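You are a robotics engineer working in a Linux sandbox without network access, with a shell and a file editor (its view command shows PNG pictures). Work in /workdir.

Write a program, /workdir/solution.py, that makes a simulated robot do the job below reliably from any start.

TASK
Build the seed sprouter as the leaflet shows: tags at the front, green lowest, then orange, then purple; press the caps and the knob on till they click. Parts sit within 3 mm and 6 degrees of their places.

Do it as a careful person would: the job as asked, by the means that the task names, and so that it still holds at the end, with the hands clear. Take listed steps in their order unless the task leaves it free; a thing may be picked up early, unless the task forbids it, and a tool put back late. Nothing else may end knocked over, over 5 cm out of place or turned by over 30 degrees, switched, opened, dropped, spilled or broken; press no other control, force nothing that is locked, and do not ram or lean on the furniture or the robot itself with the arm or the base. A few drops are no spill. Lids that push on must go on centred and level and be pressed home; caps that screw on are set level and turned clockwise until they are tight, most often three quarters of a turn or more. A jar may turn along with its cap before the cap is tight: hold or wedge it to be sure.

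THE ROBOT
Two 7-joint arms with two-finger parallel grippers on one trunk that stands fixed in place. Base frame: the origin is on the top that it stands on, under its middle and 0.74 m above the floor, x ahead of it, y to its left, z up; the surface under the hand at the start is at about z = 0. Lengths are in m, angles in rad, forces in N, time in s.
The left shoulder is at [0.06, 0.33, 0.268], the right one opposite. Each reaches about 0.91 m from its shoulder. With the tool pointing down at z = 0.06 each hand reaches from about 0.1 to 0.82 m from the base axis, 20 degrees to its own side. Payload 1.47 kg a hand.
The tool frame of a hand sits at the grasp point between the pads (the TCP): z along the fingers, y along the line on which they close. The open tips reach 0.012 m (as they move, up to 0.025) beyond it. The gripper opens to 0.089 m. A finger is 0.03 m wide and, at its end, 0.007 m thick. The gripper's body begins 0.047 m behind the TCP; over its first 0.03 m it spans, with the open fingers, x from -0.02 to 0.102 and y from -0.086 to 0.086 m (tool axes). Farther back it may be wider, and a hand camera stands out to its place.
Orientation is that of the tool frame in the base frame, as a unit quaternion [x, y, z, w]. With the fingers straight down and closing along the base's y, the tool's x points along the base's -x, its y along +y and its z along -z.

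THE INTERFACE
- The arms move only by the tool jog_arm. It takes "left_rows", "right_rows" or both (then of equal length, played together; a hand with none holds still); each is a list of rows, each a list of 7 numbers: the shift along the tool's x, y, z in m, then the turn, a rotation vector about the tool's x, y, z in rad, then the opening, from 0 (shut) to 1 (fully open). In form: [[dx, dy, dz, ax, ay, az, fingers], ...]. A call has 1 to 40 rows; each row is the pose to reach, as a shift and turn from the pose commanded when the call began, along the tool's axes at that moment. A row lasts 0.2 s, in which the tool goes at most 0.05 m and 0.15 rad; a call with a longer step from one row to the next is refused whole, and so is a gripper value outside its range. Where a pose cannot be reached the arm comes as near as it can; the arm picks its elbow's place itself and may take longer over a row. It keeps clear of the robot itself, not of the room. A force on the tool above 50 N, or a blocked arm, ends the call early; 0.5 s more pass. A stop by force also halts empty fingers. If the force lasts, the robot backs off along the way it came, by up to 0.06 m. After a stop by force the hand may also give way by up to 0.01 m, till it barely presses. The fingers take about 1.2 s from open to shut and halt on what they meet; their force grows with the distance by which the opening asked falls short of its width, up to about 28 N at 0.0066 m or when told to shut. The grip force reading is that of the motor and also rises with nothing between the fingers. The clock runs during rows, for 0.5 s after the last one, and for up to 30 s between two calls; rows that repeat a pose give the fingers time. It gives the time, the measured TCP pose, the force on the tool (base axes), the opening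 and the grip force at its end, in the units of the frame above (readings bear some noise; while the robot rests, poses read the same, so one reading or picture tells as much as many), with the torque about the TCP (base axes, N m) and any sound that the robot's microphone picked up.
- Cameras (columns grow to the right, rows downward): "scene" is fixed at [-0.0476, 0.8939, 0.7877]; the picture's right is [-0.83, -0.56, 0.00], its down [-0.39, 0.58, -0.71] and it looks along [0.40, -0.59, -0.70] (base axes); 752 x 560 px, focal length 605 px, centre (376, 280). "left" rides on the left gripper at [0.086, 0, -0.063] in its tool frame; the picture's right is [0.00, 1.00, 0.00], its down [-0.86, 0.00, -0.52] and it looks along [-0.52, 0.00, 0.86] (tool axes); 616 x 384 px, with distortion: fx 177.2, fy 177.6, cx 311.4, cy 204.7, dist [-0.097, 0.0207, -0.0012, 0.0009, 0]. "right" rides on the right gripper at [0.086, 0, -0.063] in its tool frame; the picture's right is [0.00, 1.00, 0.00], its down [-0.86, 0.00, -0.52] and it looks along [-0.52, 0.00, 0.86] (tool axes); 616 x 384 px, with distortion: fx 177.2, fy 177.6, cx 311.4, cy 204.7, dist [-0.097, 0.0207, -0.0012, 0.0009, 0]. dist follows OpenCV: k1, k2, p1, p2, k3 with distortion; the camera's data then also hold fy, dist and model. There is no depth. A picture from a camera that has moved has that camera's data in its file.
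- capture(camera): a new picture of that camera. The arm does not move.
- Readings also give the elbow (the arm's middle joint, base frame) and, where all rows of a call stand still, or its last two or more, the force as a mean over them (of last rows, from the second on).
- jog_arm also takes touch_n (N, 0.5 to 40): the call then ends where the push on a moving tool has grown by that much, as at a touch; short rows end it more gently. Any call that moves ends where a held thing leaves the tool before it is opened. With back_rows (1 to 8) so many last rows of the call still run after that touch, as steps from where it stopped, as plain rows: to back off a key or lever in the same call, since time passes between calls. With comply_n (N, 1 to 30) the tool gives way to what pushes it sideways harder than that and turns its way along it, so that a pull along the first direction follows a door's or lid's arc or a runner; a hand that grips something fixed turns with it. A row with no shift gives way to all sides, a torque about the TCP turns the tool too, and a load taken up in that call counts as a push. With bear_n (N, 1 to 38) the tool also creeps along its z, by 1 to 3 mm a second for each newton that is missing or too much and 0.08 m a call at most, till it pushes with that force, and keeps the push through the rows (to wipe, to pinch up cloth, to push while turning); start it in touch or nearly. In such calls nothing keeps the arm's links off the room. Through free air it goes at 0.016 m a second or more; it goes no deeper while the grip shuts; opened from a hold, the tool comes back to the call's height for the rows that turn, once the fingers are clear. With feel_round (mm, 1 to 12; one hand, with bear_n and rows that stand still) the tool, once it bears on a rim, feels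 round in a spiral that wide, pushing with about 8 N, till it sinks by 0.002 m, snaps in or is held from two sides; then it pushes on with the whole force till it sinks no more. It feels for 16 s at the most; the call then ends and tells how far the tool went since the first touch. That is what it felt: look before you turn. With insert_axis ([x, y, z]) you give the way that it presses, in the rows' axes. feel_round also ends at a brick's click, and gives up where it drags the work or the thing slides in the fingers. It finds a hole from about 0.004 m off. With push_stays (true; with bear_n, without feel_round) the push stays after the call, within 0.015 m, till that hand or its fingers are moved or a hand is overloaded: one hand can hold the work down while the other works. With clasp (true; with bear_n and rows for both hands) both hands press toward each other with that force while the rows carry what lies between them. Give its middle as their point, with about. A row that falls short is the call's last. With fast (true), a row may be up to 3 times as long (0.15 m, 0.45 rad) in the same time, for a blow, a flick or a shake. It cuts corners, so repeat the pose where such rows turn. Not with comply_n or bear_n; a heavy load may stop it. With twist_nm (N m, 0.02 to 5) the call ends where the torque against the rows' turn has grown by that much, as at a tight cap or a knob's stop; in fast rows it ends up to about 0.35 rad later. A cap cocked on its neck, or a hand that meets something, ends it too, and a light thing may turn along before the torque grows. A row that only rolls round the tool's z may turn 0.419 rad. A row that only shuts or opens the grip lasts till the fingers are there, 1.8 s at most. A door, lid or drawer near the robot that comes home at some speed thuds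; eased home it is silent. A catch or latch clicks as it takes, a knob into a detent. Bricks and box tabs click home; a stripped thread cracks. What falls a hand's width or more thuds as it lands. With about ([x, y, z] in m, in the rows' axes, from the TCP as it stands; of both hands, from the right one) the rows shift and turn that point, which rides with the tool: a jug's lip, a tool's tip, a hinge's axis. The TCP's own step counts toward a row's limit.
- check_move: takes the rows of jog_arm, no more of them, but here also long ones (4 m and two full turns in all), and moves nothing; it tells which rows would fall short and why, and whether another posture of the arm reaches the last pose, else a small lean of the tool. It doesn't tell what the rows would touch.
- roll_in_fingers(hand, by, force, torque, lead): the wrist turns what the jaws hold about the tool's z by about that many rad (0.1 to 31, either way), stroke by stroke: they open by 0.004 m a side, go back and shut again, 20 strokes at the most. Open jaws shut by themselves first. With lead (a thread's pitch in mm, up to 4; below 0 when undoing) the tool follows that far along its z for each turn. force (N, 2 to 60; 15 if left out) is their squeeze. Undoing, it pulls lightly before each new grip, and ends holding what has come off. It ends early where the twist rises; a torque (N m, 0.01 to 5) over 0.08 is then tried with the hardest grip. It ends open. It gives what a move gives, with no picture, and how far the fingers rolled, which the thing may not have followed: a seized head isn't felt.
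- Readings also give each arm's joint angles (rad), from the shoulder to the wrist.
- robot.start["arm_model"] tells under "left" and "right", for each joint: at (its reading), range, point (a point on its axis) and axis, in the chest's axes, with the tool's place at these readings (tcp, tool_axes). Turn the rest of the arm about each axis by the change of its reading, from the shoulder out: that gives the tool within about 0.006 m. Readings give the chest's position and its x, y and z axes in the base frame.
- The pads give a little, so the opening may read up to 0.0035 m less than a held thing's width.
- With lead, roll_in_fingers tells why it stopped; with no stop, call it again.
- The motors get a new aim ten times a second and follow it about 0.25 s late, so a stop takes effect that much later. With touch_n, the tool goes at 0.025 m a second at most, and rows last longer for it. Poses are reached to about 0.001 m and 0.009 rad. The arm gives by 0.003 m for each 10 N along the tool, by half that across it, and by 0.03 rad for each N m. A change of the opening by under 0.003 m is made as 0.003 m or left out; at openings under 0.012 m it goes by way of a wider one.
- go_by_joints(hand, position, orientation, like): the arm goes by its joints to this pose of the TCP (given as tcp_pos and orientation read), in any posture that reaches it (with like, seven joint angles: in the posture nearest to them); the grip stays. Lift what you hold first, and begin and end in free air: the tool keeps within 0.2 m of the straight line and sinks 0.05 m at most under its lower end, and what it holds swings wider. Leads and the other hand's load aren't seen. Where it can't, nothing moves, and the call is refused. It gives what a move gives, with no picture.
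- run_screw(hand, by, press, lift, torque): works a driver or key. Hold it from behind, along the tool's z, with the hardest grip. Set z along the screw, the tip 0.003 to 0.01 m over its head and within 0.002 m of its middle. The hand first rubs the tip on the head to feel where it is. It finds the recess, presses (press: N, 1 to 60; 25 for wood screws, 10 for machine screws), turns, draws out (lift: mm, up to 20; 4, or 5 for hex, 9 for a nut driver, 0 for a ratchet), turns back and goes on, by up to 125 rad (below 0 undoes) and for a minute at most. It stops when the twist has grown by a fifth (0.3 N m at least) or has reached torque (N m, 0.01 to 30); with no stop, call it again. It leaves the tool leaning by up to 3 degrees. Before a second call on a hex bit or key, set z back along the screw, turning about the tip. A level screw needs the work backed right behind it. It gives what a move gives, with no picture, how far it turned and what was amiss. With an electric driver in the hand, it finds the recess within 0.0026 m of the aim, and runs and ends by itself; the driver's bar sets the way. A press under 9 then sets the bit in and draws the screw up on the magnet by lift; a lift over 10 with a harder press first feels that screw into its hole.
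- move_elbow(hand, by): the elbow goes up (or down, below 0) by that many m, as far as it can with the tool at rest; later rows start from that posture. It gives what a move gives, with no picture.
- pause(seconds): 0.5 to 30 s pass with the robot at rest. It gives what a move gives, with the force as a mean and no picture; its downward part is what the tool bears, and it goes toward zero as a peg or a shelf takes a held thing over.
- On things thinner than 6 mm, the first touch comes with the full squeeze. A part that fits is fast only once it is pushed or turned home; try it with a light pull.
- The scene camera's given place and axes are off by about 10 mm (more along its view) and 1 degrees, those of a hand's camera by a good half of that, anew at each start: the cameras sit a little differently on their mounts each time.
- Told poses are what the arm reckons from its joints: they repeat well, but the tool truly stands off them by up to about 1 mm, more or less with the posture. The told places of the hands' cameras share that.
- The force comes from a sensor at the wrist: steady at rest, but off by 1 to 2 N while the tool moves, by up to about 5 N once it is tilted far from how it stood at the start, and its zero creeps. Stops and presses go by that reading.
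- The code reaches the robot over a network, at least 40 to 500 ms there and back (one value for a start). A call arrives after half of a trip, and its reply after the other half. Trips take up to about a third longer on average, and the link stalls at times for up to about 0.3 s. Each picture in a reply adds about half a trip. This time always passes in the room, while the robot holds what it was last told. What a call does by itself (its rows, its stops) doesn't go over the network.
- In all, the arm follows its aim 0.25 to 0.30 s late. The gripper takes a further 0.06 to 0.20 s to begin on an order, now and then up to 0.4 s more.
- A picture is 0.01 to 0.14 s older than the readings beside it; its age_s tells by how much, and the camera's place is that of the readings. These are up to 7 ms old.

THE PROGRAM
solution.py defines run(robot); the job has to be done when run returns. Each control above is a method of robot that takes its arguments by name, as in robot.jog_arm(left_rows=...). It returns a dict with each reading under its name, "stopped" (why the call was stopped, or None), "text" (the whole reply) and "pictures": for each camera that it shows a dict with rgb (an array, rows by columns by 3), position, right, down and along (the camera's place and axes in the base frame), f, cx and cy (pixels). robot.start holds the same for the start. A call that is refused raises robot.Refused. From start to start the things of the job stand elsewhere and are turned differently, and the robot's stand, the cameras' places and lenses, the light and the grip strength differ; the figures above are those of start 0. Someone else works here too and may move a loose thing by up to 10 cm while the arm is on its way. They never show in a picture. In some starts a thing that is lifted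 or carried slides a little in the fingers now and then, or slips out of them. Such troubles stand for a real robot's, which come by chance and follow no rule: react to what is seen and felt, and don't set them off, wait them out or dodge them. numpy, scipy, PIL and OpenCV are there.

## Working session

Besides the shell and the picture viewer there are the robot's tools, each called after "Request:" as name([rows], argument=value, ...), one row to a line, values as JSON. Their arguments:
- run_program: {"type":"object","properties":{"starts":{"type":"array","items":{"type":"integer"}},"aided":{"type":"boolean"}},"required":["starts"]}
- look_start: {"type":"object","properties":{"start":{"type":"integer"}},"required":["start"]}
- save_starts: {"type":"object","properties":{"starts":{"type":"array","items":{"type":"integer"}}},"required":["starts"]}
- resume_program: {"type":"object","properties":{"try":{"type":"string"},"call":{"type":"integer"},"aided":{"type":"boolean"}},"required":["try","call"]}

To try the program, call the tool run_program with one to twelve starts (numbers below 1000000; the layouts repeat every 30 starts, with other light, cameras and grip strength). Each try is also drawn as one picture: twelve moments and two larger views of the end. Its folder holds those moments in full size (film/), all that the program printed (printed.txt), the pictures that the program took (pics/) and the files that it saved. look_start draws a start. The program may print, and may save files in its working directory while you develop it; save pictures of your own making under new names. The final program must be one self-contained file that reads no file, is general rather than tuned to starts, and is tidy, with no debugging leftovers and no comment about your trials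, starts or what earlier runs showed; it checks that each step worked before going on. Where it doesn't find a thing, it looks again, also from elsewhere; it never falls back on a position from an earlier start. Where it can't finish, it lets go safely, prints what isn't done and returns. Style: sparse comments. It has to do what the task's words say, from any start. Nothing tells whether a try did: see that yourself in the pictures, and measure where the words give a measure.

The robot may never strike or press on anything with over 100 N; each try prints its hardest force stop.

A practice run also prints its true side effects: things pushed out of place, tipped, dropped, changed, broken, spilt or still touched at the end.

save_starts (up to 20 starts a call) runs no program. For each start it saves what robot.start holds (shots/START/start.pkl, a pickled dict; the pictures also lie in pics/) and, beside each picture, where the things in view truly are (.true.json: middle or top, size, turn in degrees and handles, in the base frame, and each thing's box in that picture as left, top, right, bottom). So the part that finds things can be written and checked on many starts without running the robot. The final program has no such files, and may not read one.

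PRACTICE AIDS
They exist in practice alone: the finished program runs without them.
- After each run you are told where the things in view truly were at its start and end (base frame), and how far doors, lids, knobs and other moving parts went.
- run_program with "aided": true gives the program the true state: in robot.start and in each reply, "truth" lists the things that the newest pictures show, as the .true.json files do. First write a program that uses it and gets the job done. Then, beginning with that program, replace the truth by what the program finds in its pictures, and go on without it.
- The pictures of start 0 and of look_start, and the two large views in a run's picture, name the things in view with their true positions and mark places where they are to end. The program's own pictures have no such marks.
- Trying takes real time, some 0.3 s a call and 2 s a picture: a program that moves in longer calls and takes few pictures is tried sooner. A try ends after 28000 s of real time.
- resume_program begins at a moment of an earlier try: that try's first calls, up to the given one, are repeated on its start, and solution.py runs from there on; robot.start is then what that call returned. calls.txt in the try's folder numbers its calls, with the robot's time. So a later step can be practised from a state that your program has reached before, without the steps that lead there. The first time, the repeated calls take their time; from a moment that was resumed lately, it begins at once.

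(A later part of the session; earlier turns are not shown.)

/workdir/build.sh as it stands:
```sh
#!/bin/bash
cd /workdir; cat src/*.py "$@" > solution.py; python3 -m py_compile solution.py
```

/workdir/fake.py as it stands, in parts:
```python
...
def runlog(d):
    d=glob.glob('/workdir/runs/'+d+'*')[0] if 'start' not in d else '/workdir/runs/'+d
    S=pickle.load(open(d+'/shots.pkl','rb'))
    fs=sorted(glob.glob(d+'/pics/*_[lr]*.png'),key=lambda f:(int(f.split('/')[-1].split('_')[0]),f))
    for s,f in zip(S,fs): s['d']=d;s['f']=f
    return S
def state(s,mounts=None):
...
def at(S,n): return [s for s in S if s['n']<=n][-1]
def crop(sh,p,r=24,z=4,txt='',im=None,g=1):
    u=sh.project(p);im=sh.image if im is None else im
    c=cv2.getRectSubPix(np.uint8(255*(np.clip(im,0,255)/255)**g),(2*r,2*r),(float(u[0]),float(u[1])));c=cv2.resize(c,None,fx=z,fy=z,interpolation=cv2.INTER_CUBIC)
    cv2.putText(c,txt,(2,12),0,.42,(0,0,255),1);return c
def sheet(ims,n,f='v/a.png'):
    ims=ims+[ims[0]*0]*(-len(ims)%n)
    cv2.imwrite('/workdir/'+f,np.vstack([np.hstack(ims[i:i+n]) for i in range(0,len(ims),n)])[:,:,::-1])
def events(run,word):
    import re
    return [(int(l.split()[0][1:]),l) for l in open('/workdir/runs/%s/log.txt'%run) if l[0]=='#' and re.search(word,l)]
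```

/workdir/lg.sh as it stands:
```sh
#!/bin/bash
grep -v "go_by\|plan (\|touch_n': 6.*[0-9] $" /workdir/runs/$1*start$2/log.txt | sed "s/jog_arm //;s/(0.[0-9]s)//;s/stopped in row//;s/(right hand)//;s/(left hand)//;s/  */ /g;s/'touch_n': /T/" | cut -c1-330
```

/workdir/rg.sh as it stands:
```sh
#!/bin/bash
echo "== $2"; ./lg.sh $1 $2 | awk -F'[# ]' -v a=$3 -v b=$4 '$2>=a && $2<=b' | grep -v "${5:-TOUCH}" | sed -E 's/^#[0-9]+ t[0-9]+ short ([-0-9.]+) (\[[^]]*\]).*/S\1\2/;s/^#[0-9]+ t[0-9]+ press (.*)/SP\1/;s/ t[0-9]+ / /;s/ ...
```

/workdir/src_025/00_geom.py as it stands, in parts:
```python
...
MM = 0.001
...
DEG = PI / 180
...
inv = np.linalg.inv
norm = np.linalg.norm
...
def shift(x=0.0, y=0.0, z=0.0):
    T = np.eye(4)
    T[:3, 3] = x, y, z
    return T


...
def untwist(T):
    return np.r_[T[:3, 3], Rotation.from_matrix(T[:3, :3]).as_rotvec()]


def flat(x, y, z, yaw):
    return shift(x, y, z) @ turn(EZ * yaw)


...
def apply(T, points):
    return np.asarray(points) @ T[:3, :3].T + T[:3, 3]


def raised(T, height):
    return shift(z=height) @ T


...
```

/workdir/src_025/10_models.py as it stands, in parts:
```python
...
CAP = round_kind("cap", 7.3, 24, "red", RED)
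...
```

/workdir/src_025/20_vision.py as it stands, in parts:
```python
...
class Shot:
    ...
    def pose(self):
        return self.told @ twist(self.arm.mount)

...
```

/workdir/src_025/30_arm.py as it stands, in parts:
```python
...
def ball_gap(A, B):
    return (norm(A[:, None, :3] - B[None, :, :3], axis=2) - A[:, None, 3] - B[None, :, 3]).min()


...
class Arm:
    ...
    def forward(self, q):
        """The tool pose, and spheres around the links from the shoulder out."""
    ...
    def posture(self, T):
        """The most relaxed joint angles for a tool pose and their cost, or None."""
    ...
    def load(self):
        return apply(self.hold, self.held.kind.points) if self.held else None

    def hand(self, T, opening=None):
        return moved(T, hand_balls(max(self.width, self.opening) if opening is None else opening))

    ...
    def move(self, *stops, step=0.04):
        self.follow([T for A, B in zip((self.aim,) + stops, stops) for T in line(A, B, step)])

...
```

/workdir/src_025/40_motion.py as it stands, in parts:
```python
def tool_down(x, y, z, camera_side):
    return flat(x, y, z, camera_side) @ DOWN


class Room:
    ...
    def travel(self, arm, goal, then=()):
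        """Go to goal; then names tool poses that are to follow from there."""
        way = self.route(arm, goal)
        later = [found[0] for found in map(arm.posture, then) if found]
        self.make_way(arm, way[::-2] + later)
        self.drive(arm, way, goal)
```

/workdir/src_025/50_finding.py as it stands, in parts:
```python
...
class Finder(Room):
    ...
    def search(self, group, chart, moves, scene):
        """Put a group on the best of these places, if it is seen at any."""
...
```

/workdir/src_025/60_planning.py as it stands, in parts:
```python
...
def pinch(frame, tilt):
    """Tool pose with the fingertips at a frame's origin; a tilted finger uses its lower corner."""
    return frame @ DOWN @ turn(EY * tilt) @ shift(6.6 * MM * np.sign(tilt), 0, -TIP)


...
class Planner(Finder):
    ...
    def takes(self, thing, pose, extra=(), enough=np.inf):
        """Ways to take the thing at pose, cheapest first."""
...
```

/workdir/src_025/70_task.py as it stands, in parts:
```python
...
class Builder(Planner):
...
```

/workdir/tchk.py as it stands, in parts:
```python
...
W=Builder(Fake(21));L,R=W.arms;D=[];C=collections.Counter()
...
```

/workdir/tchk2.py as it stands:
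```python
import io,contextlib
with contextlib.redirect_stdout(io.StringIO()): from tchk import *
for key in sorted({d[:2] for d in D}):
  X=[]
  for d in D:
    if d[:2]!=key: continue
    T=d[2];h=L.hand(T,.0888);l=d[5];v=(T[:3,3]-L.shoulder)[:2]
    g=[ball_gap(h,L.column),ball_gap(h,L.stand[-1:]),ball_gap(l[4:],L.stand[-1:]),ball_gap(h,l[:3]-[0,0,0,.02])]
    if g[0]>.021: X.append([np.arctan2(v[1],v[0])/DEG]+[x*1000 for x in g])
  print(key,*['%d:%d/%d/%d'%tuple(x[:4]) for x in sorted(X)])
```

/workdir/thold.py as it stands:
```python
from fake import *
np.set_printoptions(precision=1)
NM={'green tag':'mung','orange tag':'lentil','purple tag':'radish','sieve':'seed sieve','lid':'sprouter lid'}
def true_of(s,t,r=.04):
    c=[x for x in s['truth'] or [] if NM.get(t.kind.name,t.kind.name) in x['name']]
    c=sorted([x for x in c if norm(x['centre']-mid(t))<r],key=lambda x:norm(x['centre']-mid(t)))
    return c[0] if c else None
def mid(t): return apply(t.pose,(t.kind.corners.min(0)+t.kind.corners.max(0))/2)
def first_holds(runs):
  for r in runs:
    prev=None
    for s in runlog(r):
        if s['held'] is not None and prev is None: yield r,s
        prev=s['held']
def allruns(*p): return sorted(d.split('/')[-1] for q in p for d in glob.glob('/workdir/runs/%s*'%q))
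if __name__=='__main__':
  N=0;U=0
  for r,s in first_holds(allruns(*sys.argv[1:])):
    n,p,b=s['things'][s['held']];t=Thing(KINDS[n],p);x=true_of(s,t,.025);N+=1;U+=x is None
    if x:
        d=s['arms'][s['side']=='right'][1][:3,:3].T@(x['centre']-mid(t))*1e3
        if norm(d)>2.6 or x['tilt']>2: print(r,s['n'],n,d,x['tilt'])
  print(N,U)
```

```bash
cd /workdir && cat tchk.py; python3 - <<'EOF'
import pickle,glob
o=pickle.load(open(glob.glob('/workdir/runs/024*/chk.pkl')[0],'rb'))
print(o[0][3][:600]);print(o[0][4])
EOF
python3 tchk2.py | cut -c1-1500
```

```text
from fake import *
import re,collections
np.set_printoptions(precision=0)
W=Builder(Fake(21));L,R=W.arms;D=[];C=collections.Counter()
for side,q,P,text,_ in pickle.load(open('runs/024_start21/chk.pkl','rb')):
    m=re.search(r'\(row (\d+): (.*?); short by ([\d.]+) m and ([\d.]+)',text)
    if not m: C[side,'none']+=1;continue
    k=int(m[1])-5;C[side,round(q[0],1),m[2],k>0]+=1
    if k<=0 or 'meet' not in m[2]: continue
    d=(P[0]-P[1])[:3,3]/.005;T=shift(*d*min(float(m[3]),.012))@P[k];a=W.arms[side=='right'];f=a.posture(T)
    if f is None: C['noik']+=1;continue
    h=a.hand(T,.034);l=a.forward(f[0])[1]
    D.append((side,round(q[0],1),T,f[0],h,l,q))
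for k in C: print(k,C[k])
if __name__=='__main__':
 for key in sorted({d[:2] for d in D}):
  print(key)
  for tl in (0,20,35,52):
   for cam in (0,1):
    X=[]
    for d in D:
        T=d[2];tip=apply(T,[0,0,TIP]);v=(tip-L.shoulder)[:2]
        if d[:2]!=key or abs(np.arccos(-T[2,2].clip(-1,1))/DEG-tl)>3 or (T[:2,0]@v<0)!=cam: continue
        h,l=d[4],d[5]
        X.append([norm(v),ball_gap(h,L.column),ball_gap(np.vstack([h,l[4:]]),L.stand[-1:])])
    if X: X=np.array(X)*1000;print('  tilt',tl,'cam in' if cam else 'cam out',len(X),'r',np.percentile(X[:,0],[0,50,100]),'col',np.percentile(X[:,1],[0,50,100]),'sh',np.percentile(X[:,2],[0,50,100]))
left hand would fall short: row 25, 26, 27, 28, 29, 30, 31, 32, 33, 34, 35, 36, 37, 38, 39 (row 25: the arm would meet the robot's body; short by 0.007 m and 0.0 rad; no clear posture reaches the last pose from here)
{'stopped': None, 'left hand would fall short': "row 25, 26, 27, 28, 29, 30, 31, 32, 33, 34, 35, 36, 37, 38, 39 (row 25: the arm would meet the robot's body; short by 0.007 m and 0.0 rad; no clear posture reaches the last pose from here)"}
('left', np.float64(0.8)) -91:42/13/-27 -80:40/69/-29 -75:22/28/11 -68:42/50/-13 -67:36/-3/33 -67:57/58/70 -67:59/17/38 -49:24/26/-28 -49:30/28/-29 -31:34/31/-28 -28:21/3/-29 0:21/27/-12
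('right', np.float64(-1.0)) -70:25/-8/35 -69:53/4/9 -66:52/12/7 -64:34/21/-8 -61:23/24/-4 -61:51/2/9 -58:21/24/-2 -57:29/-12/13 -55:47/7/4 -52:30/13/5 -52:26/16/5 -48:48/32/6 -45:48/32/7 -45:42/6/77 -43:37/13/12 -41:50/17/10 -39:50/17/11 -36:44/23/22 -36:34/7/98 -36:31/38/11 -35:56/14/103 -30:47/23/22 -26:41/5/42 -25:42/17/10 -24:51/3/9 -22:26/32/5 -22:37/12/11 -20:61/19/100 -20:38/30/5 -19:35/11/24 -17:27/32/1 -15:41/26/14 -15:33/14/4 -14:40/30/-1 -13:43/29/-4 -4:32/37/-11 -2:22/4/10 -1:43/3/-13 0:27/13/-11 0:25/7/8 0:28/-12/13 2:39/-8/-9 4:25/28/-26
('right', np.float64(-0.8)) -78:34/-5/79 -71:29/10/6 -68:25/33/5 -62:52/17/17 -59:53/4/11 -59:39/0/26 -54:27/6/52 -49:29/37/9 -45:44/14/8 -45:27/38/9 -42:48/12/83 -39:31/34/8 -36:26/-6/18 -32:28/0/19 -28:29/0/20 -25:35/-1/102 -25:43/28/0 -23:46/10/67 -23:35/-1/99 -22:33/-4/99 -18:41/24/21 -9:25/-11/-19 -6:21/5/11 0:53/23/15 2:22/10/-38 4:23/3/3
```

```bash
cd /workdir && python3 tchk.py | tail -28; cat > t.py <<'EOF'
from thold import *
S=runlog('025_start51');s=at(S,585);W,sh=state(s);L,R=W.arms
t=min([t for t in W.things if t.kind is CAP],key=lambda t:norm(t.middle-[.149,.3,0]));print(t.pose[:3,2]*100)
np.set_printoptions(precision=2)
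for p in W.takes(t,t.pose)[:8]:
    T=t.pose@inv(p.hold);a=p.arm;print(a.side,round(p.cost,1),'z',T[:3,2],'x',T[:3,0],T[:3,3]*1e3)
    for P in (T,raised(T,.03),raised(T,.07),T@shift(z=-.045)):
        f=a.posture(P)
        if not f: print('   none');continue
        h=a.hand(P,.0888);l=a.forward(f[0])[1]
        print('    ',f[0],np.round(1e3*np.array([ball_gap(h,L.column),ball_gap(h,L.stand[-1:]),ball_gap(l[6:],L.stand),ball_gap(h,l[:3]-[0,0,0,.02])])))
EOF
python3 t.py
```

```text
('right', np.float64(-1.0), "the arm would meet the robot's body", True) 44
('right', np.float64(-1.0), "the arm would meet the robot's body", False) 1
('left', np.float64(0.8))
  tilt 0 cam in 5 r [178. 193. 209.] col [12. 31. 41.] sh [-30. -30. -28.]
  tilt 20 cam out 20 r [ 86. 103. 134.] col [ 7. 18. 37.] sh [-36. -29. -21.]
  tilt 20 cam in 26 r [108. 130. 167.] col [-7.  6. 50.] sh [-34. -29. -13.]
  tilt 35 cam out 33 r [ 67.  96. 132.] col [-6. 17. 42.] sh [-30. -17.  -4.]
  tilt 35 cam in 33 r [ 91. 109. 155.] col [-7. 18. 60.] sh [-41. -17.  18.]
  tilt 52 cam out 33 r [ 60. 103. 123.] col [-10.  23.  39.] sh [18. 37. 49.]
  tilt 52 cam in 36 r [ 62.  92. 164.] col [-4. 14. 79.] sh [-34.   3.  59.]
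('right', np.float64(-1.0))
  tilt 0 cam out 19 r [160. 176. 188.] col [34. 49. 58.] sh [-14.   4.  14.]
  tilt 0 cam in 19 r [164. 175. 191.] col [ 4. 42. 63.] sh [-26.   5.  22.]
  tilt 20 cam out 8 r [ 88. 111. 136.] col [ 9. 28. 37.] sh [-30.  -6.  12.]
  tilt 20 cam in 13 r [112. 127. 174.] col [-0. 24. 46.] sh [-9.  7. 25.]
  tilt 35 cam out 15 r [ 70.  98. 130.] col [-2. 18. 38.] sh [-2.  7. 43.]
  tilt 35 cam in 10 r [ 88.  99. 157.] col [-9.  5. 62.] sh [-26.   4.  20.]
  tilt 52 cam out 5 r [75. 76. 91.] col [ 1.  8. 11.] sh [34. 48. 71.]
  tilt 52 cam in 7 r [ 68.  98. 115.] col [ 2. 18. 36.] sh [-10.  10.  32.]
('right', np.float64(-0.8))
  tilt 0 cam out 6 r [150. 173. 186.] col [29. 46. 65.] sh [-20.   3.  17.]
  tilt 0 cam in 12 r [150. 175. 192.] col [14. 32. 68.] sh [-38.   6.  21.]
  tilt 20 cam out 7 r [ 91. 127. 132.] col [14. 29. 45.] sh [-14.   3.  15.]
  tilt 20 cam in 11 r [121. 133. 180.] col [-3. 28. 49.] sh [-15.   5.  29.]
  tilt 35 cam out 8 r [ 73.  96. 119.] col [ 3. 15. 30.] sh [ 4. 21. 32.]
  tilt 35 cam in 7 r [102. 119. 136.] col [ 9. 30. 48.] sh [-6.  7. 39.]
  tilt 52 cam out 9 r [ 67.  86. 122.] col [-2. 13. 38.] sh [25. 58. 79.]
  tilt 52 cam in 9 r [ 74. 100. 119.] col [ 2. 30. 34.] sh [-23.  -1.  45.]
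[ -1.9 100.   -0. ]
left 4.6 z [-0.67 -0.01 -0.74] x [ 0.74  0.01 -0.67] [160.19 306.66  29.84]
     [ 0.22 -0.09 -0.14  2.9   0.07  1.05  0.05] [ 16.  55.   8. 105.]
     [ 0.09 -0.22 -0.    2.9   0.07  1.2   0.05] [15. 36. 10. 86.]
     [ 0.05 -0.38  0.04  2.87  0.08  1.38  0.05] [15. 17. 17. 67.]
     [ 0.11 -0.14 -0.04  2.8   0.06  1.21  0.05] [ 45.  60.  36. 110.]
left 4.9 z [-0.57 -0.01 -0.82] x [ 0.82  0.02 -0.57] [157.3  306.6   30.46]
     [ 0.09 -0.25  0.01  3.01  0.09  0.99  0.05] [ 15.  37. -20.  87.]
     [ 0.12 -0.41 -0.03  3.    0.06  1.16  0.08] [ 13.  20. -16.  70.]
     [ 0.09 -0.57  0.    2.96  0.07  1.36  0.08] [13. -0. -5. 50.]
     [ 0.05 -0.33  0.03  2.91  0.07  1.17  0.05] [39. 38.  7. 88.]
left 5.2 z [-0.67 -0.01 -0.74] x [ 0.74  0.01 -0.67] [160.12 310.65  29.84]
     [-0.02 -0.09  0.09  2.91  0.08  1.05  0.02] [ 18.  55.   8. 105.]
     [ 0.11 -0.22 -0.04  2.9   0.05  1.2   0.05] [16. 36.  9. 86.]
     [ 0.06 -0.38  0.    2.87  0.06  1.38  0.05] [16. 17. 17. 67.]
     [ 0.16 -0.14 -0.1   2.8   0.04  1.21  0.05] [ 45.  60.  36. 110.]
left 5.6 z [-0.67 -0.01 -0.74] x [ 0.74  0.01 -0.67] [160.27 302.66  29.84]
     [ 0.17 -0.08 -0.06  2.9   0.09  1.05  0.05] [ 15.  55.   9. 105.]
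     [ 0.06 -0.22  0.04  2.9   0.09  1.2   0.05] [14. 36. 10. 86.]
     [ 0.11 -0.38 -0.02  2.87  0.07  1.38  0.08] [14. 18. 17. 68.]
     [ 0.07 -0.13  0.02  2.8   0.08  1.21  0.05] [ 44.  60.  36. 110.]
right 5.7 z [-0.67 -0.01 -0.74] x [ 0.74  0.01 -0.67] [160.19 306.66  29.84]
     [1.17 1.13 0.04 0.96 0.64 1.42 0.95] [ 16.  55.  59. 413.]
     [1.16 1.08 0.04 0.98 0.63 1.45 0.98] [ 15.  36.  59. 406.]
     [ 1.18  1.02 -0.    0.97  0.66  1.52  1.  ] [ 15.  17.  60. 395.]
     [ 1.14  1.16 -0.01  0.82  0.65  1.55  0.98] [ 45.  60.  88. 397.]
right 6.3 z [-0.67 -0.01 -0.74] x [ 0.74  0.01 -0.67] [160.27 302.66  29.84]
     [ 1.19  1.11 -0.01  1.    0.68  1.42  0.92] [ 15.  55.  59. 413.]
     [ 1.19  1.06 -0.01  1.01  0.67  1.45  0.95] [ 14.  36.  59. 405.]
     [1.16 1.   0.04 1.   0.63 1.49 1.  ] [ 14.  18.  60. 396.]
     [1.12 1.13 0.05 0.87 0.61 1.52 0.98] [ 44.  60.  89. 399.]
right 6.7 z [-0.67 -0.01 -0.74] x [ 0.74  0.01 -0.67] [160.12 310.65  29.84]
     [ 1.19  1.15 -0.    0.92  0.67  1.44  0.95] [ 18.  55.  58. 412.]
     [1.19 1.1  0.   0.93 0.66 1.47 0.98] [ 16.  36.  58. 404.]
     [1.16 1.04 0.05 0.93 0.62 1.52 1.02] [ 16.  17.  59. 395.]
     [1.13 1.19 0.03 0.77 0.62 1.56 1.  ] [ 45.  60.  88. 396.]
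left 7.0 z [-0.79 -0.02 -0.62] x [-0.62 -0.01  0.79] [164.01 306.73  28.25]
     [-0.9   0.22  0.91  2.75 -0.1   1.16 -2.95] [18. 32. 47. 82.]
     [-1.48  0.18  1.5   2.76 -0.08  1.28 -2.95] [18. 10. 45. 60.]
     [ 0.96 -0.23 -0.92  2.75 -0.05  1.44 -2.95] [ 18. -12.  48.  38.]
     [-1.01  0.22  1.03  2.64 -0.09  1.31 -2.95] [52. 39. 76. 89.]
```

```bash
cd /workdir && cat > dev_chk2.py <<'EOF'

def _run(robot):
    import re
    W=Builder(robot);L,R=W.arms
    for a in W.arms: a.move(raised(a.aim,max(.36-a.aim[2,3],0)))
    for arm,bear in ((L,None),(R,65)):
        if bear: W.travel(L,tool_down(*(L.shoulder[:2]+.38*np.array([np.cos(bear*DEG),np.sin(bear*DEG)])),.36,bear*DEG))
        home=tool_down(.36,.15,.36,0);home=tool_down(.36,.15,.36,np.arctan2(*(home[:2,3]-arm.shoulder[:2])[::-1]))
        W.travel(arm,home)
        for yaw,tilts in ((0,(20,28,35,42,52)),(180,(-35,-42,-52,-60))):
          for tilt in tilts:
            line_=[]
            for z in (0,.02,.04,.06):
                O=pinch(flat(.149,.307,z+.0023+.0068*abs(np.sin(tilt*DEG)),yaw*DEG),tilt*DEG)
                if O[0,2]>0: O=pinch(flat(.149,.307,z+.0023+.0068*abs(np.sin(tilt*DEG)),yaw*DEG),-tilt*DEG)
                rs=np.arange(.09,-.04,-.005);P=[shift(r)@O for r in rs]
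                f=arm.posture(P[0])
                if not f: line_.append('noik');continue
                pre=[arm.forward(q)[0] for q in np.linspace(arm.q,f[0],6)[1:-1]]
                rows=[untwist(inv(arm.aim)@T).tolist()+[.38] for T in pre+P]
                text=robot.r.check_move(**{arm.side+'_rows':rows})['text']
                m=re.search(r'\(row (\d+): (.*?); short by ([\d.]+) m and ([\d.]+)',text)
                h=arm.hand(O,.0888)
                line_.append(('ok' if not m else '%s%.0f'%('' if 'meet' in m[2] else 'R',(rs[max(int(m[1])-5,0)]+min(float(m[3]),.012))*1e3))+' (%.0f %.0f)'%(ball_gap(h,L.column)*1e3,ball_gap(h,L.stand[-1:])*1e3))
            print(arm.side,yaw,tilt,*line_,sep=' | ')
EOF
./build.sh dev_log.py dev_chk2.py
```

```text
(no output)
```

Request:
run_program(starts=[21], aided=true)

```text
start 21: the program ran to its end; ended at 26 s after 59 calls; force stops 0; side effects: none; picture: runs/026_start21/film.png
truly, at the start (base frame, m): sprouter basin middle [0.367, 0.142, 0.023], turned -91.0 degrees; sprouting tray middle [0.327, 0.296, 0.021], turned -88.0 degrees; seed sieve middle [0.197, 0.107, 0.014], turned -58.0 degrees; sieve divider middle [0.457, -0.274, 0.017], turned -75.0 degrees; mung tag middle [0.511, -0.169, 0.019], turned -75.0 degrees; sprouting tray middle [0.507, 0.352, 0.021], turned -4.0 degrees; seed sieve middle [0.5, -0.038, 0.014], turned -166.0 degrees; sieve divider middle [0.495, -0.263, 0.017], turned -75.0 degrees; lentil tag middle [0.434, -0.19, 0.019], turned -75.0 degrees; seed sieve middle [0.302, -0.089, 0.014], turned -83.0 degrees; sieve divider middle [0.534, -0.253, 0.017], turned -75.0 degrees; radish tag middle [0.472, -0.179, 0.019], turned -75.0 degrees; sprouting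 tray middle [0.266, 0.5, 0.021], turned -66.0 degrees; sprouter lid middle [0.486, 0.549, 0.013], turned 165.0 degrees; siphon cap middle [0.273, -0.003, 0.008], turned -167.0 degrees; siphon cap middle [0.149, 0.308, 0.008], turned 89.0 degrees
truly, at the end (base frame, m): sprouter basin middle [0.367, 0.142, 0.023], turned -91.0 degrees; sprouting tray middle [0.327, 0.296, 0.021], turned -88.0 degrees; seed sieve middle [0.197, 0.107, 0.014], turned -58.0 degrees; sieve divider middle [0.457, -0.274, 0.017], turned -75.0 degrees; mung tag middle [0.511, -0.169, 0.019], turned -75.0 degrees; sprouting tray middle [0.507, 0.352, 0.021], turned -4.0 degrees; seed sieve middle [0.5, -0.038, 0.014], turned -166.0 degrees; sieve divider middle [0.495, -0.263, 0.017], turned -75.0 degrees; lentil tag middle [0.434, -0.19, 0.019], turned -75.0 degrees; seed sieve middle [0.302, -0.089, 0.014], turned -83.0 degrees; sieve divider middle [0.534, -0.253, 0.017], turned -75.0 degrees; radish tag middle [0.472, -0.179, 0.019], turned -75.0 degrees; sprouting tray middle [0.266, 0.5, 0.021], turned -66.0 degrees; sprouter lid middle [0.486, 0.549, 0.013], turned 165.0 degrees; siphon cap middle [0.273, -0.003, 0.008], turned -167.0 degrees; siphon cap middle [0.149, 0.308, 0.008], turned 89.0 degrees
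left | 0 | 20 | 5 (7 3) | 8 (7 -11) | 8 (7 -23) | 8 (7 -32)
left | 0 | 28 | 2 (15 20) | 5 (13 8) | 5 (15 -2) | 5 (13 -12)
left | 0 | 35 | -0 (17 38) | 3 (14 26) | 3 (17 15) | 2 (14 5)
left | 0 | 42 | -2 (18 55) | -1 (16 43) | -1 (18 31) | -2 (16 22)
left | 0 | 52 | -6 (20 79) | -5 (19 67) | -5 (20 56) | -7 (19 47)
left | 180 | -35 | 15 (-8 11) | 15 (-11 -6) | 10 (-8 -22) | 11 (-11 -37)
left | 180 | -42 | -1 (6 18) | -1 (5 2) | -1 (6 -13) | -2 (5 -26)
left | 180 | -52 | -6 (20 32) | -5 (19 17) | -5 (20 4) | -7 (19 -7)
left | 180 | -60 | -9 (22 47) | -8 (21 33) | -8 (22 21) | -11 (21 10)
right | 0 | 20 | 5 (7 3) | 10 (7 -11) | 15 (7 -23) | 28 (7 -32)
right | 0 | 28 | 2 (15 20) | 5 (13 8) | 5 (15 -2) | 8 (13 -12)
right | 0 | 35 | -1 (17 38) | 2 (14 26) | 2 (17 15) | 2 (14 5)
right | 0 | 42 | noik | noik | noik | noik
right | 0 | 52 | noik | noik | noik | noik
right | 180 | -35 | 15 (-8 11) | 15 (-11 -6) | 2 (-8 -22) | 54 (-11 -37)
right | 180 | -42 | noik | noik | noik | noik
right | 180 | -52 | noik | noik | noik | noik
right | 180 | -60 | noik | noik | noik | noik
```

```bash
cd /workdir && ./rg.sh 025 51 328 440 "rate\|XXX" | cut -c1-330 | head -60
```

```text
== 51
#332 right {T4} pos [392.6 116.1 119.5] F [-0.7, 0, 0.7] w 0.011 22 : TOUCH
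#332 TAP -8.598
SP[-0.9 -0.4 2.7] 3.804 SP[-1.7 -1.3 5.7] 3.704 SP[-2.3 -2.3 7.5] 3.704 SP[-2.2 -2.5 10.3] 3.604 SP[-2.9 -3.4 12.1] 3.604 SP[-4.2 -5. 15.6] 3.604 SP[-4.7 -6. 17.4] 3.604 SP[-6. -7.6 20.9] 3.604 SP[-6.5 -8.4 22.5] 3.504 SP[ -7.7 -10.2 26. ] 3.404 SP[ -8.4 -11.2 27.7] 3.404 SP[ -9.5 -12.9 31.2] 3.504 SP[ -9.5 -12.8 32.6] 3.704 SP[
#352 FELL [392.05 115.94 79. ]
#352 overlook 0.392 0.116 
#355 overlook 0.47 0.2 
#355 looks (0.07, [224, 458, 12]) (0.06, [326, 482, 11]) (0.05, [332, 482, 16])
#363 looks (0.05, [208, 486, 12]) (0.03, [211, 483, 7]) (0, [392, 116, 91])
#363 EXAMINE 3 0.0
#366 overlook 0.2 0.2 
#366 looks (0.06, [308, 470, 16]) (0.06, [257, 443, 16]) (0.03, [392, 116, 91])
#376 looks (0, [392, 116, 91]) (0, [392, 116, 99])
#376 EXAMINE 4 0.0
#386 looks (0.03, [222, 466, 12]) (0, [392, 116, 91]) (0, [392, 116, 99])
#386 EXAMINE 4 0.0
#388 overlook 0.47 -0.2 
#388 looks (0.15, [311, 91, 90]) (0.11, [311, 97, 85]) (0.04, [392, 116, 99])
#389 right {} pos [312.2 73.3 187.8] F [-0.1, 0, 0] w 0.089 heard: thud
#396 looks (0.07, [310, 84, 22]) (0.05, [315, 84, 17]) (0.03, [392, 116, 91])
#396 EXAMINE 4 0.0
#396 overlook 0.75 0.2 
#399 overlook 0.2 -0.2 
#399 looks (0.48, [437, -47, 7]) (0.17, [437, -47, 12]) (0.09, [419, -47, 12])
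#407 looks (0.95, [438, -45, 7]) (0.14, [439, -45, 12]) (0.02, [392, 116, 99])
#407 EXAMINE 4 1.076
#407 find_part [438. -45. 7.] tilt 90 err [ 1. -0. 0.] true tilt 88 (19.2s)
#412 mouth 0.042 True 0.136
#412 plan cap left 0.795 False [ 0.46 -0.01 0.01]
#414 seen 0.484 0.007
#416 refine cap 0.938 [-0.27 0. -0. ]
#424 left {T2} pos [449.9 -25.2 27.4] F [-0.3, 0, 0.4] w 0.015 20 : TOUCH
#424 down 0.1
#426 plan cap left 0.716 False [0.2 0.07 0. ]
#428 seen 1.415 0.001
#430 refine cap 0.933 [-0. 0. -0.]
#438 left {T2} pos [200.2 55.1 32.2] F [0.2, -0.1, 0.1] w 0.015 19 : TOUCH
#438 down -0.873
#440 plan cap left 0.096 True [0.39 0.12 0.08]
```

```bash
cd /workdir && awk -F'[# ]' '$2>=305 && $2<=332 || $2>=346 && $2<=353' runs/025_start51/log.txt | cut -c1-210;  ./rg.sh 025 51 0 100 | grep -E "mouth|down|plan cap" | tr '\n' ';'; cat > t.py <<'EOF'
from thold import *
ims=[]
r='025_start51';S=runlog(r)
for s in S:
  if 305<s['n']<392:
    W,sh=state(s);a=sh.arm
    if a.side=='left' or s['n']>365 and s['n']<385: continue
    print(s['n'],[(np.round(a.pose[:3,:3].T@(x['centre']-a.pose[:3,3])*1e3),x['tilt']) for x in s['truth'] if 'cap' in x['name'] and norm(x['centre']-a.pose[:3,3])<.1],a.width)
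    ims.append(crop(sh,apply(a.pose,[0,0,.03]),90,2,str(s['n'])))
sheet(ims,4)
EOF
python3 t.py
```

```text
#309 t849 refine basin 0.972 [ 0.27 -0.42  1.25]
#311 t859     jog_arm right {'touch_n': 8} pos [392.4 116.3 119.4] F [-0.6, 0.3, 0.8] w 0.011 stopped in row 36 (right hand): TOUCH
#311 t859 short 5.302 [0.25 0.42] [0. 0.]
#312 t860 press [-1.2 -0.6  4.2] 3.018
#313 t862 press [-1.5 -0.9  5.5] 2.918
#314 t863 press [-0.7 -0.3  6.7] 2.918
#315 t864 press [-1.9 -1.8 10. ] 2.918
#316 t866 press [-2.5 -2.7 11.8] 2.918
#317 t867 press [-3.7 -4.5 15.4] 2.818
#318 t869 press [-4.3 -5.4 17.2] 2.818
#319 t870 press [-5.5 -6.9 20.5] 2.818
#320 t872 press [-5.9 -7.3 22.2] 2.918
#321 t873 press [-6.8 -6.9 24.6] 3.218
#322 t874 press [-7.8 -8.5 28. ] 3.218
#323 t876 press [-8.4 -9.2 29.8] 3.218
#324 t877 press [ -9.4 -10.6  33. ] 3.518
#325 t879 press [ -8.8 -10.   33.9] 3.518
#326 t880 press [ -9.8 -11.6  37.3] 3.518
#332 t894     jog_arm right {'touch_n': 4} pos [392.6 116.1 119.5] F [-0.7, 0.0, 0.7] w 0.011 stopped in row 22 (right hand): TOUCH
#332 t894 TAP -8.598
#346 t913 press [ -8.5 -11.5  34.7] 4.104
#347 t915 press [ -8.7 -10.2  36.3] 4.304
#348 t916 press [ -8.7 -10.4  37.7] 4.404
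#349 t918 press [-10.  -12.1  41.2] 4.504
#350 t919 press [-10.  -12.5  43.9] 4.504
#352 t922 TROUBLE the cap did not go home
#352 t922 FELL [392.05 115.94  79.  ]
#352 t922 overlook 0.392 0.116 (0.1s)
#46 mouth 0.216 True 0.16;#46 plan cap left 0.607 False [0.31 0.03 0.01];#58 down -0.5;#60 plan cap right 0.876 False [ 0.33 -0.23 0. ];#73 down -0.156;#77 mouth 1.007 False 0.137;#77 plan cap right 1.016 False [0.21 0. 0.01];#90 down -0.201;#92 plan cap right 1.234 False [ 0.35 -0.33 0. ];309 [(array([ -4.,   0., -29.]), 2)] 0.0113
388 [(array([ -2.,  -2., -30.]), 10)] 0.0109
390 [] 0.0889
```

View /workdir/v/a.png

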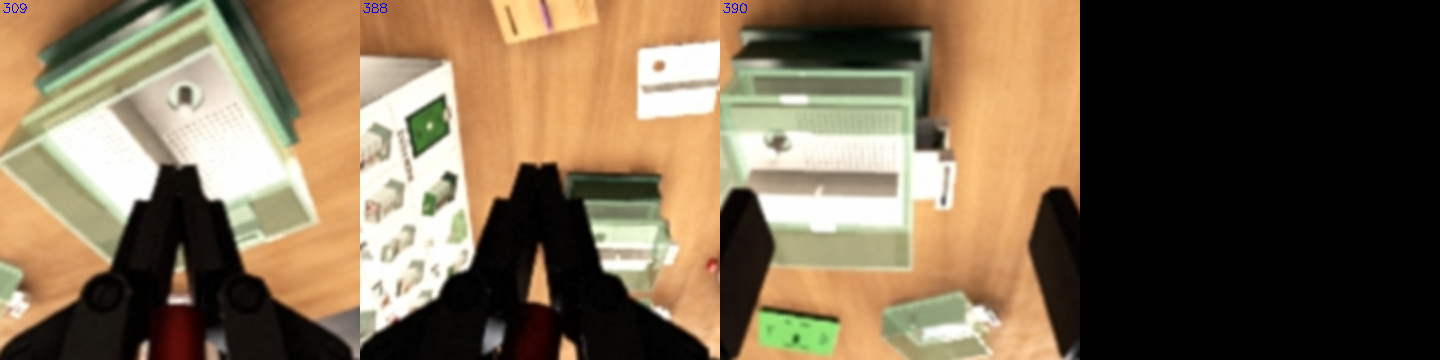

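```bash
cd /workdir && awk -F'[# ]' '$2>=296 && $2<=310' runs/025_start51/log.txt | cut -c1-210; grep -h "touch_n': 8" runs/02[35]*/log.txt | grep -o " w [0-9.]*" | sort | uniq -c;  grep -h "touch_n': 3.5" runs/02[35]*/log.txt | grep -o " w [0-9.]*" | sort | uniq -c
```

```text
#296 t817     jog_arm left {'touch_n': 4} pos [367.5 142.1 130.9] F [-0.7, 0.2, 0.8] w 0.0 stopped in row 16 (left hand): TOUCH
#296 t817 TAP 0.099
#297 t819 plan (1.9s)
#297 t819 plan cap right 0.265 True [0.39 0.12 0.08]
#299 t825 rate cap 0.856 [ 350.11 -324.18   12.  ] (0.0s)
#299 t825 mouth 1.064 False 0.155
#299 t825 seen 0.824 0.012
#301 t828 refine cap 0.926 [-0.25 -0.05 18.27]
#303 t833     jog_arm right {'touch_n': 6} pos [ 350.5 -323.7   34.9] F [-0.5, 0.2, 0.3] w 0.026 
#309 t849 refine basin 0.972 [ 0.27 -0.42  1.25]
      2  w 0.011
      1  w 0.014
    181  w 0.015
     38  w 0.024
    541  w 0.003
     28  w 0.01
```

```bash
cd /workdir && cat runs/0{19,2}*/log.txt | awk '$3=="mouth" && NF>=6{print $6,$4}' | python3 -c "
import sys,numpy as np
d=np.array([l.split() for l in sys.stdin],float)
for a,b in((0,.14),(.14,.17),(.17,.2),(.2,.23),(.23,.4)):
    x=np.sort(d[(d[:,0]>=a)&(d[:,0]<b),1]);print(a,len(x),x[(x>.15)&(x<.95)].round(2))
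"; cat > t.py <<'EOF'
from thold import *
ims=[]
for r in allruns('019','02'):
  try: S=runlog(r)
  except: continue
  R=dict(events(r,'rate cap'))
  for n,l in events(r,'mouth'):
    v=l.split()
    if len(v)<6 or n not in R or not(.24<float(v[3])<.88): continue
    s=at(S,n);W,sh=state(s);p=np.array([float(x) for x in R[n].split('[')[1].split(']')[0].split()])*MM
    ims.append((float(v[3]),crop(sh,p,18,5,r[1:3]+'.'+r[9:]+' '+v[3]+' '+v[5],g=.6)))
sheet([i for _,i in sorted(ims,key=lambda e:e[0])],7)
EOF
python3 t.py
```

```text
0 27 [0.17 0.18 0.26 0.28 0.42 0.89 0.92 0.92 0.94]
0.14 169 [0.15 0.16 0.16 0.16 0.16 0.17 0.18 0.18 0.19 0.19 0.2  0.2  0.21 0.22
 0.22 0.25 0.26 0.26 0.27 0.29 0.32 0.34 0.47 0.49 0.5  0.6  0.85 0.87
 0.88 0.9 ]
0.17 31 [0.19 0.28 0.31 0.46 0.54]
0.2 24 [0.23 0.25 0.39 0.4  0.63 0.66 0.68 0.74 0.75 0.8  0.82 0.84 0.86]
0.23 17 [0.36 0.5  0.54 0.64 0.78 0.79 0.84 0.86 0.94]
```

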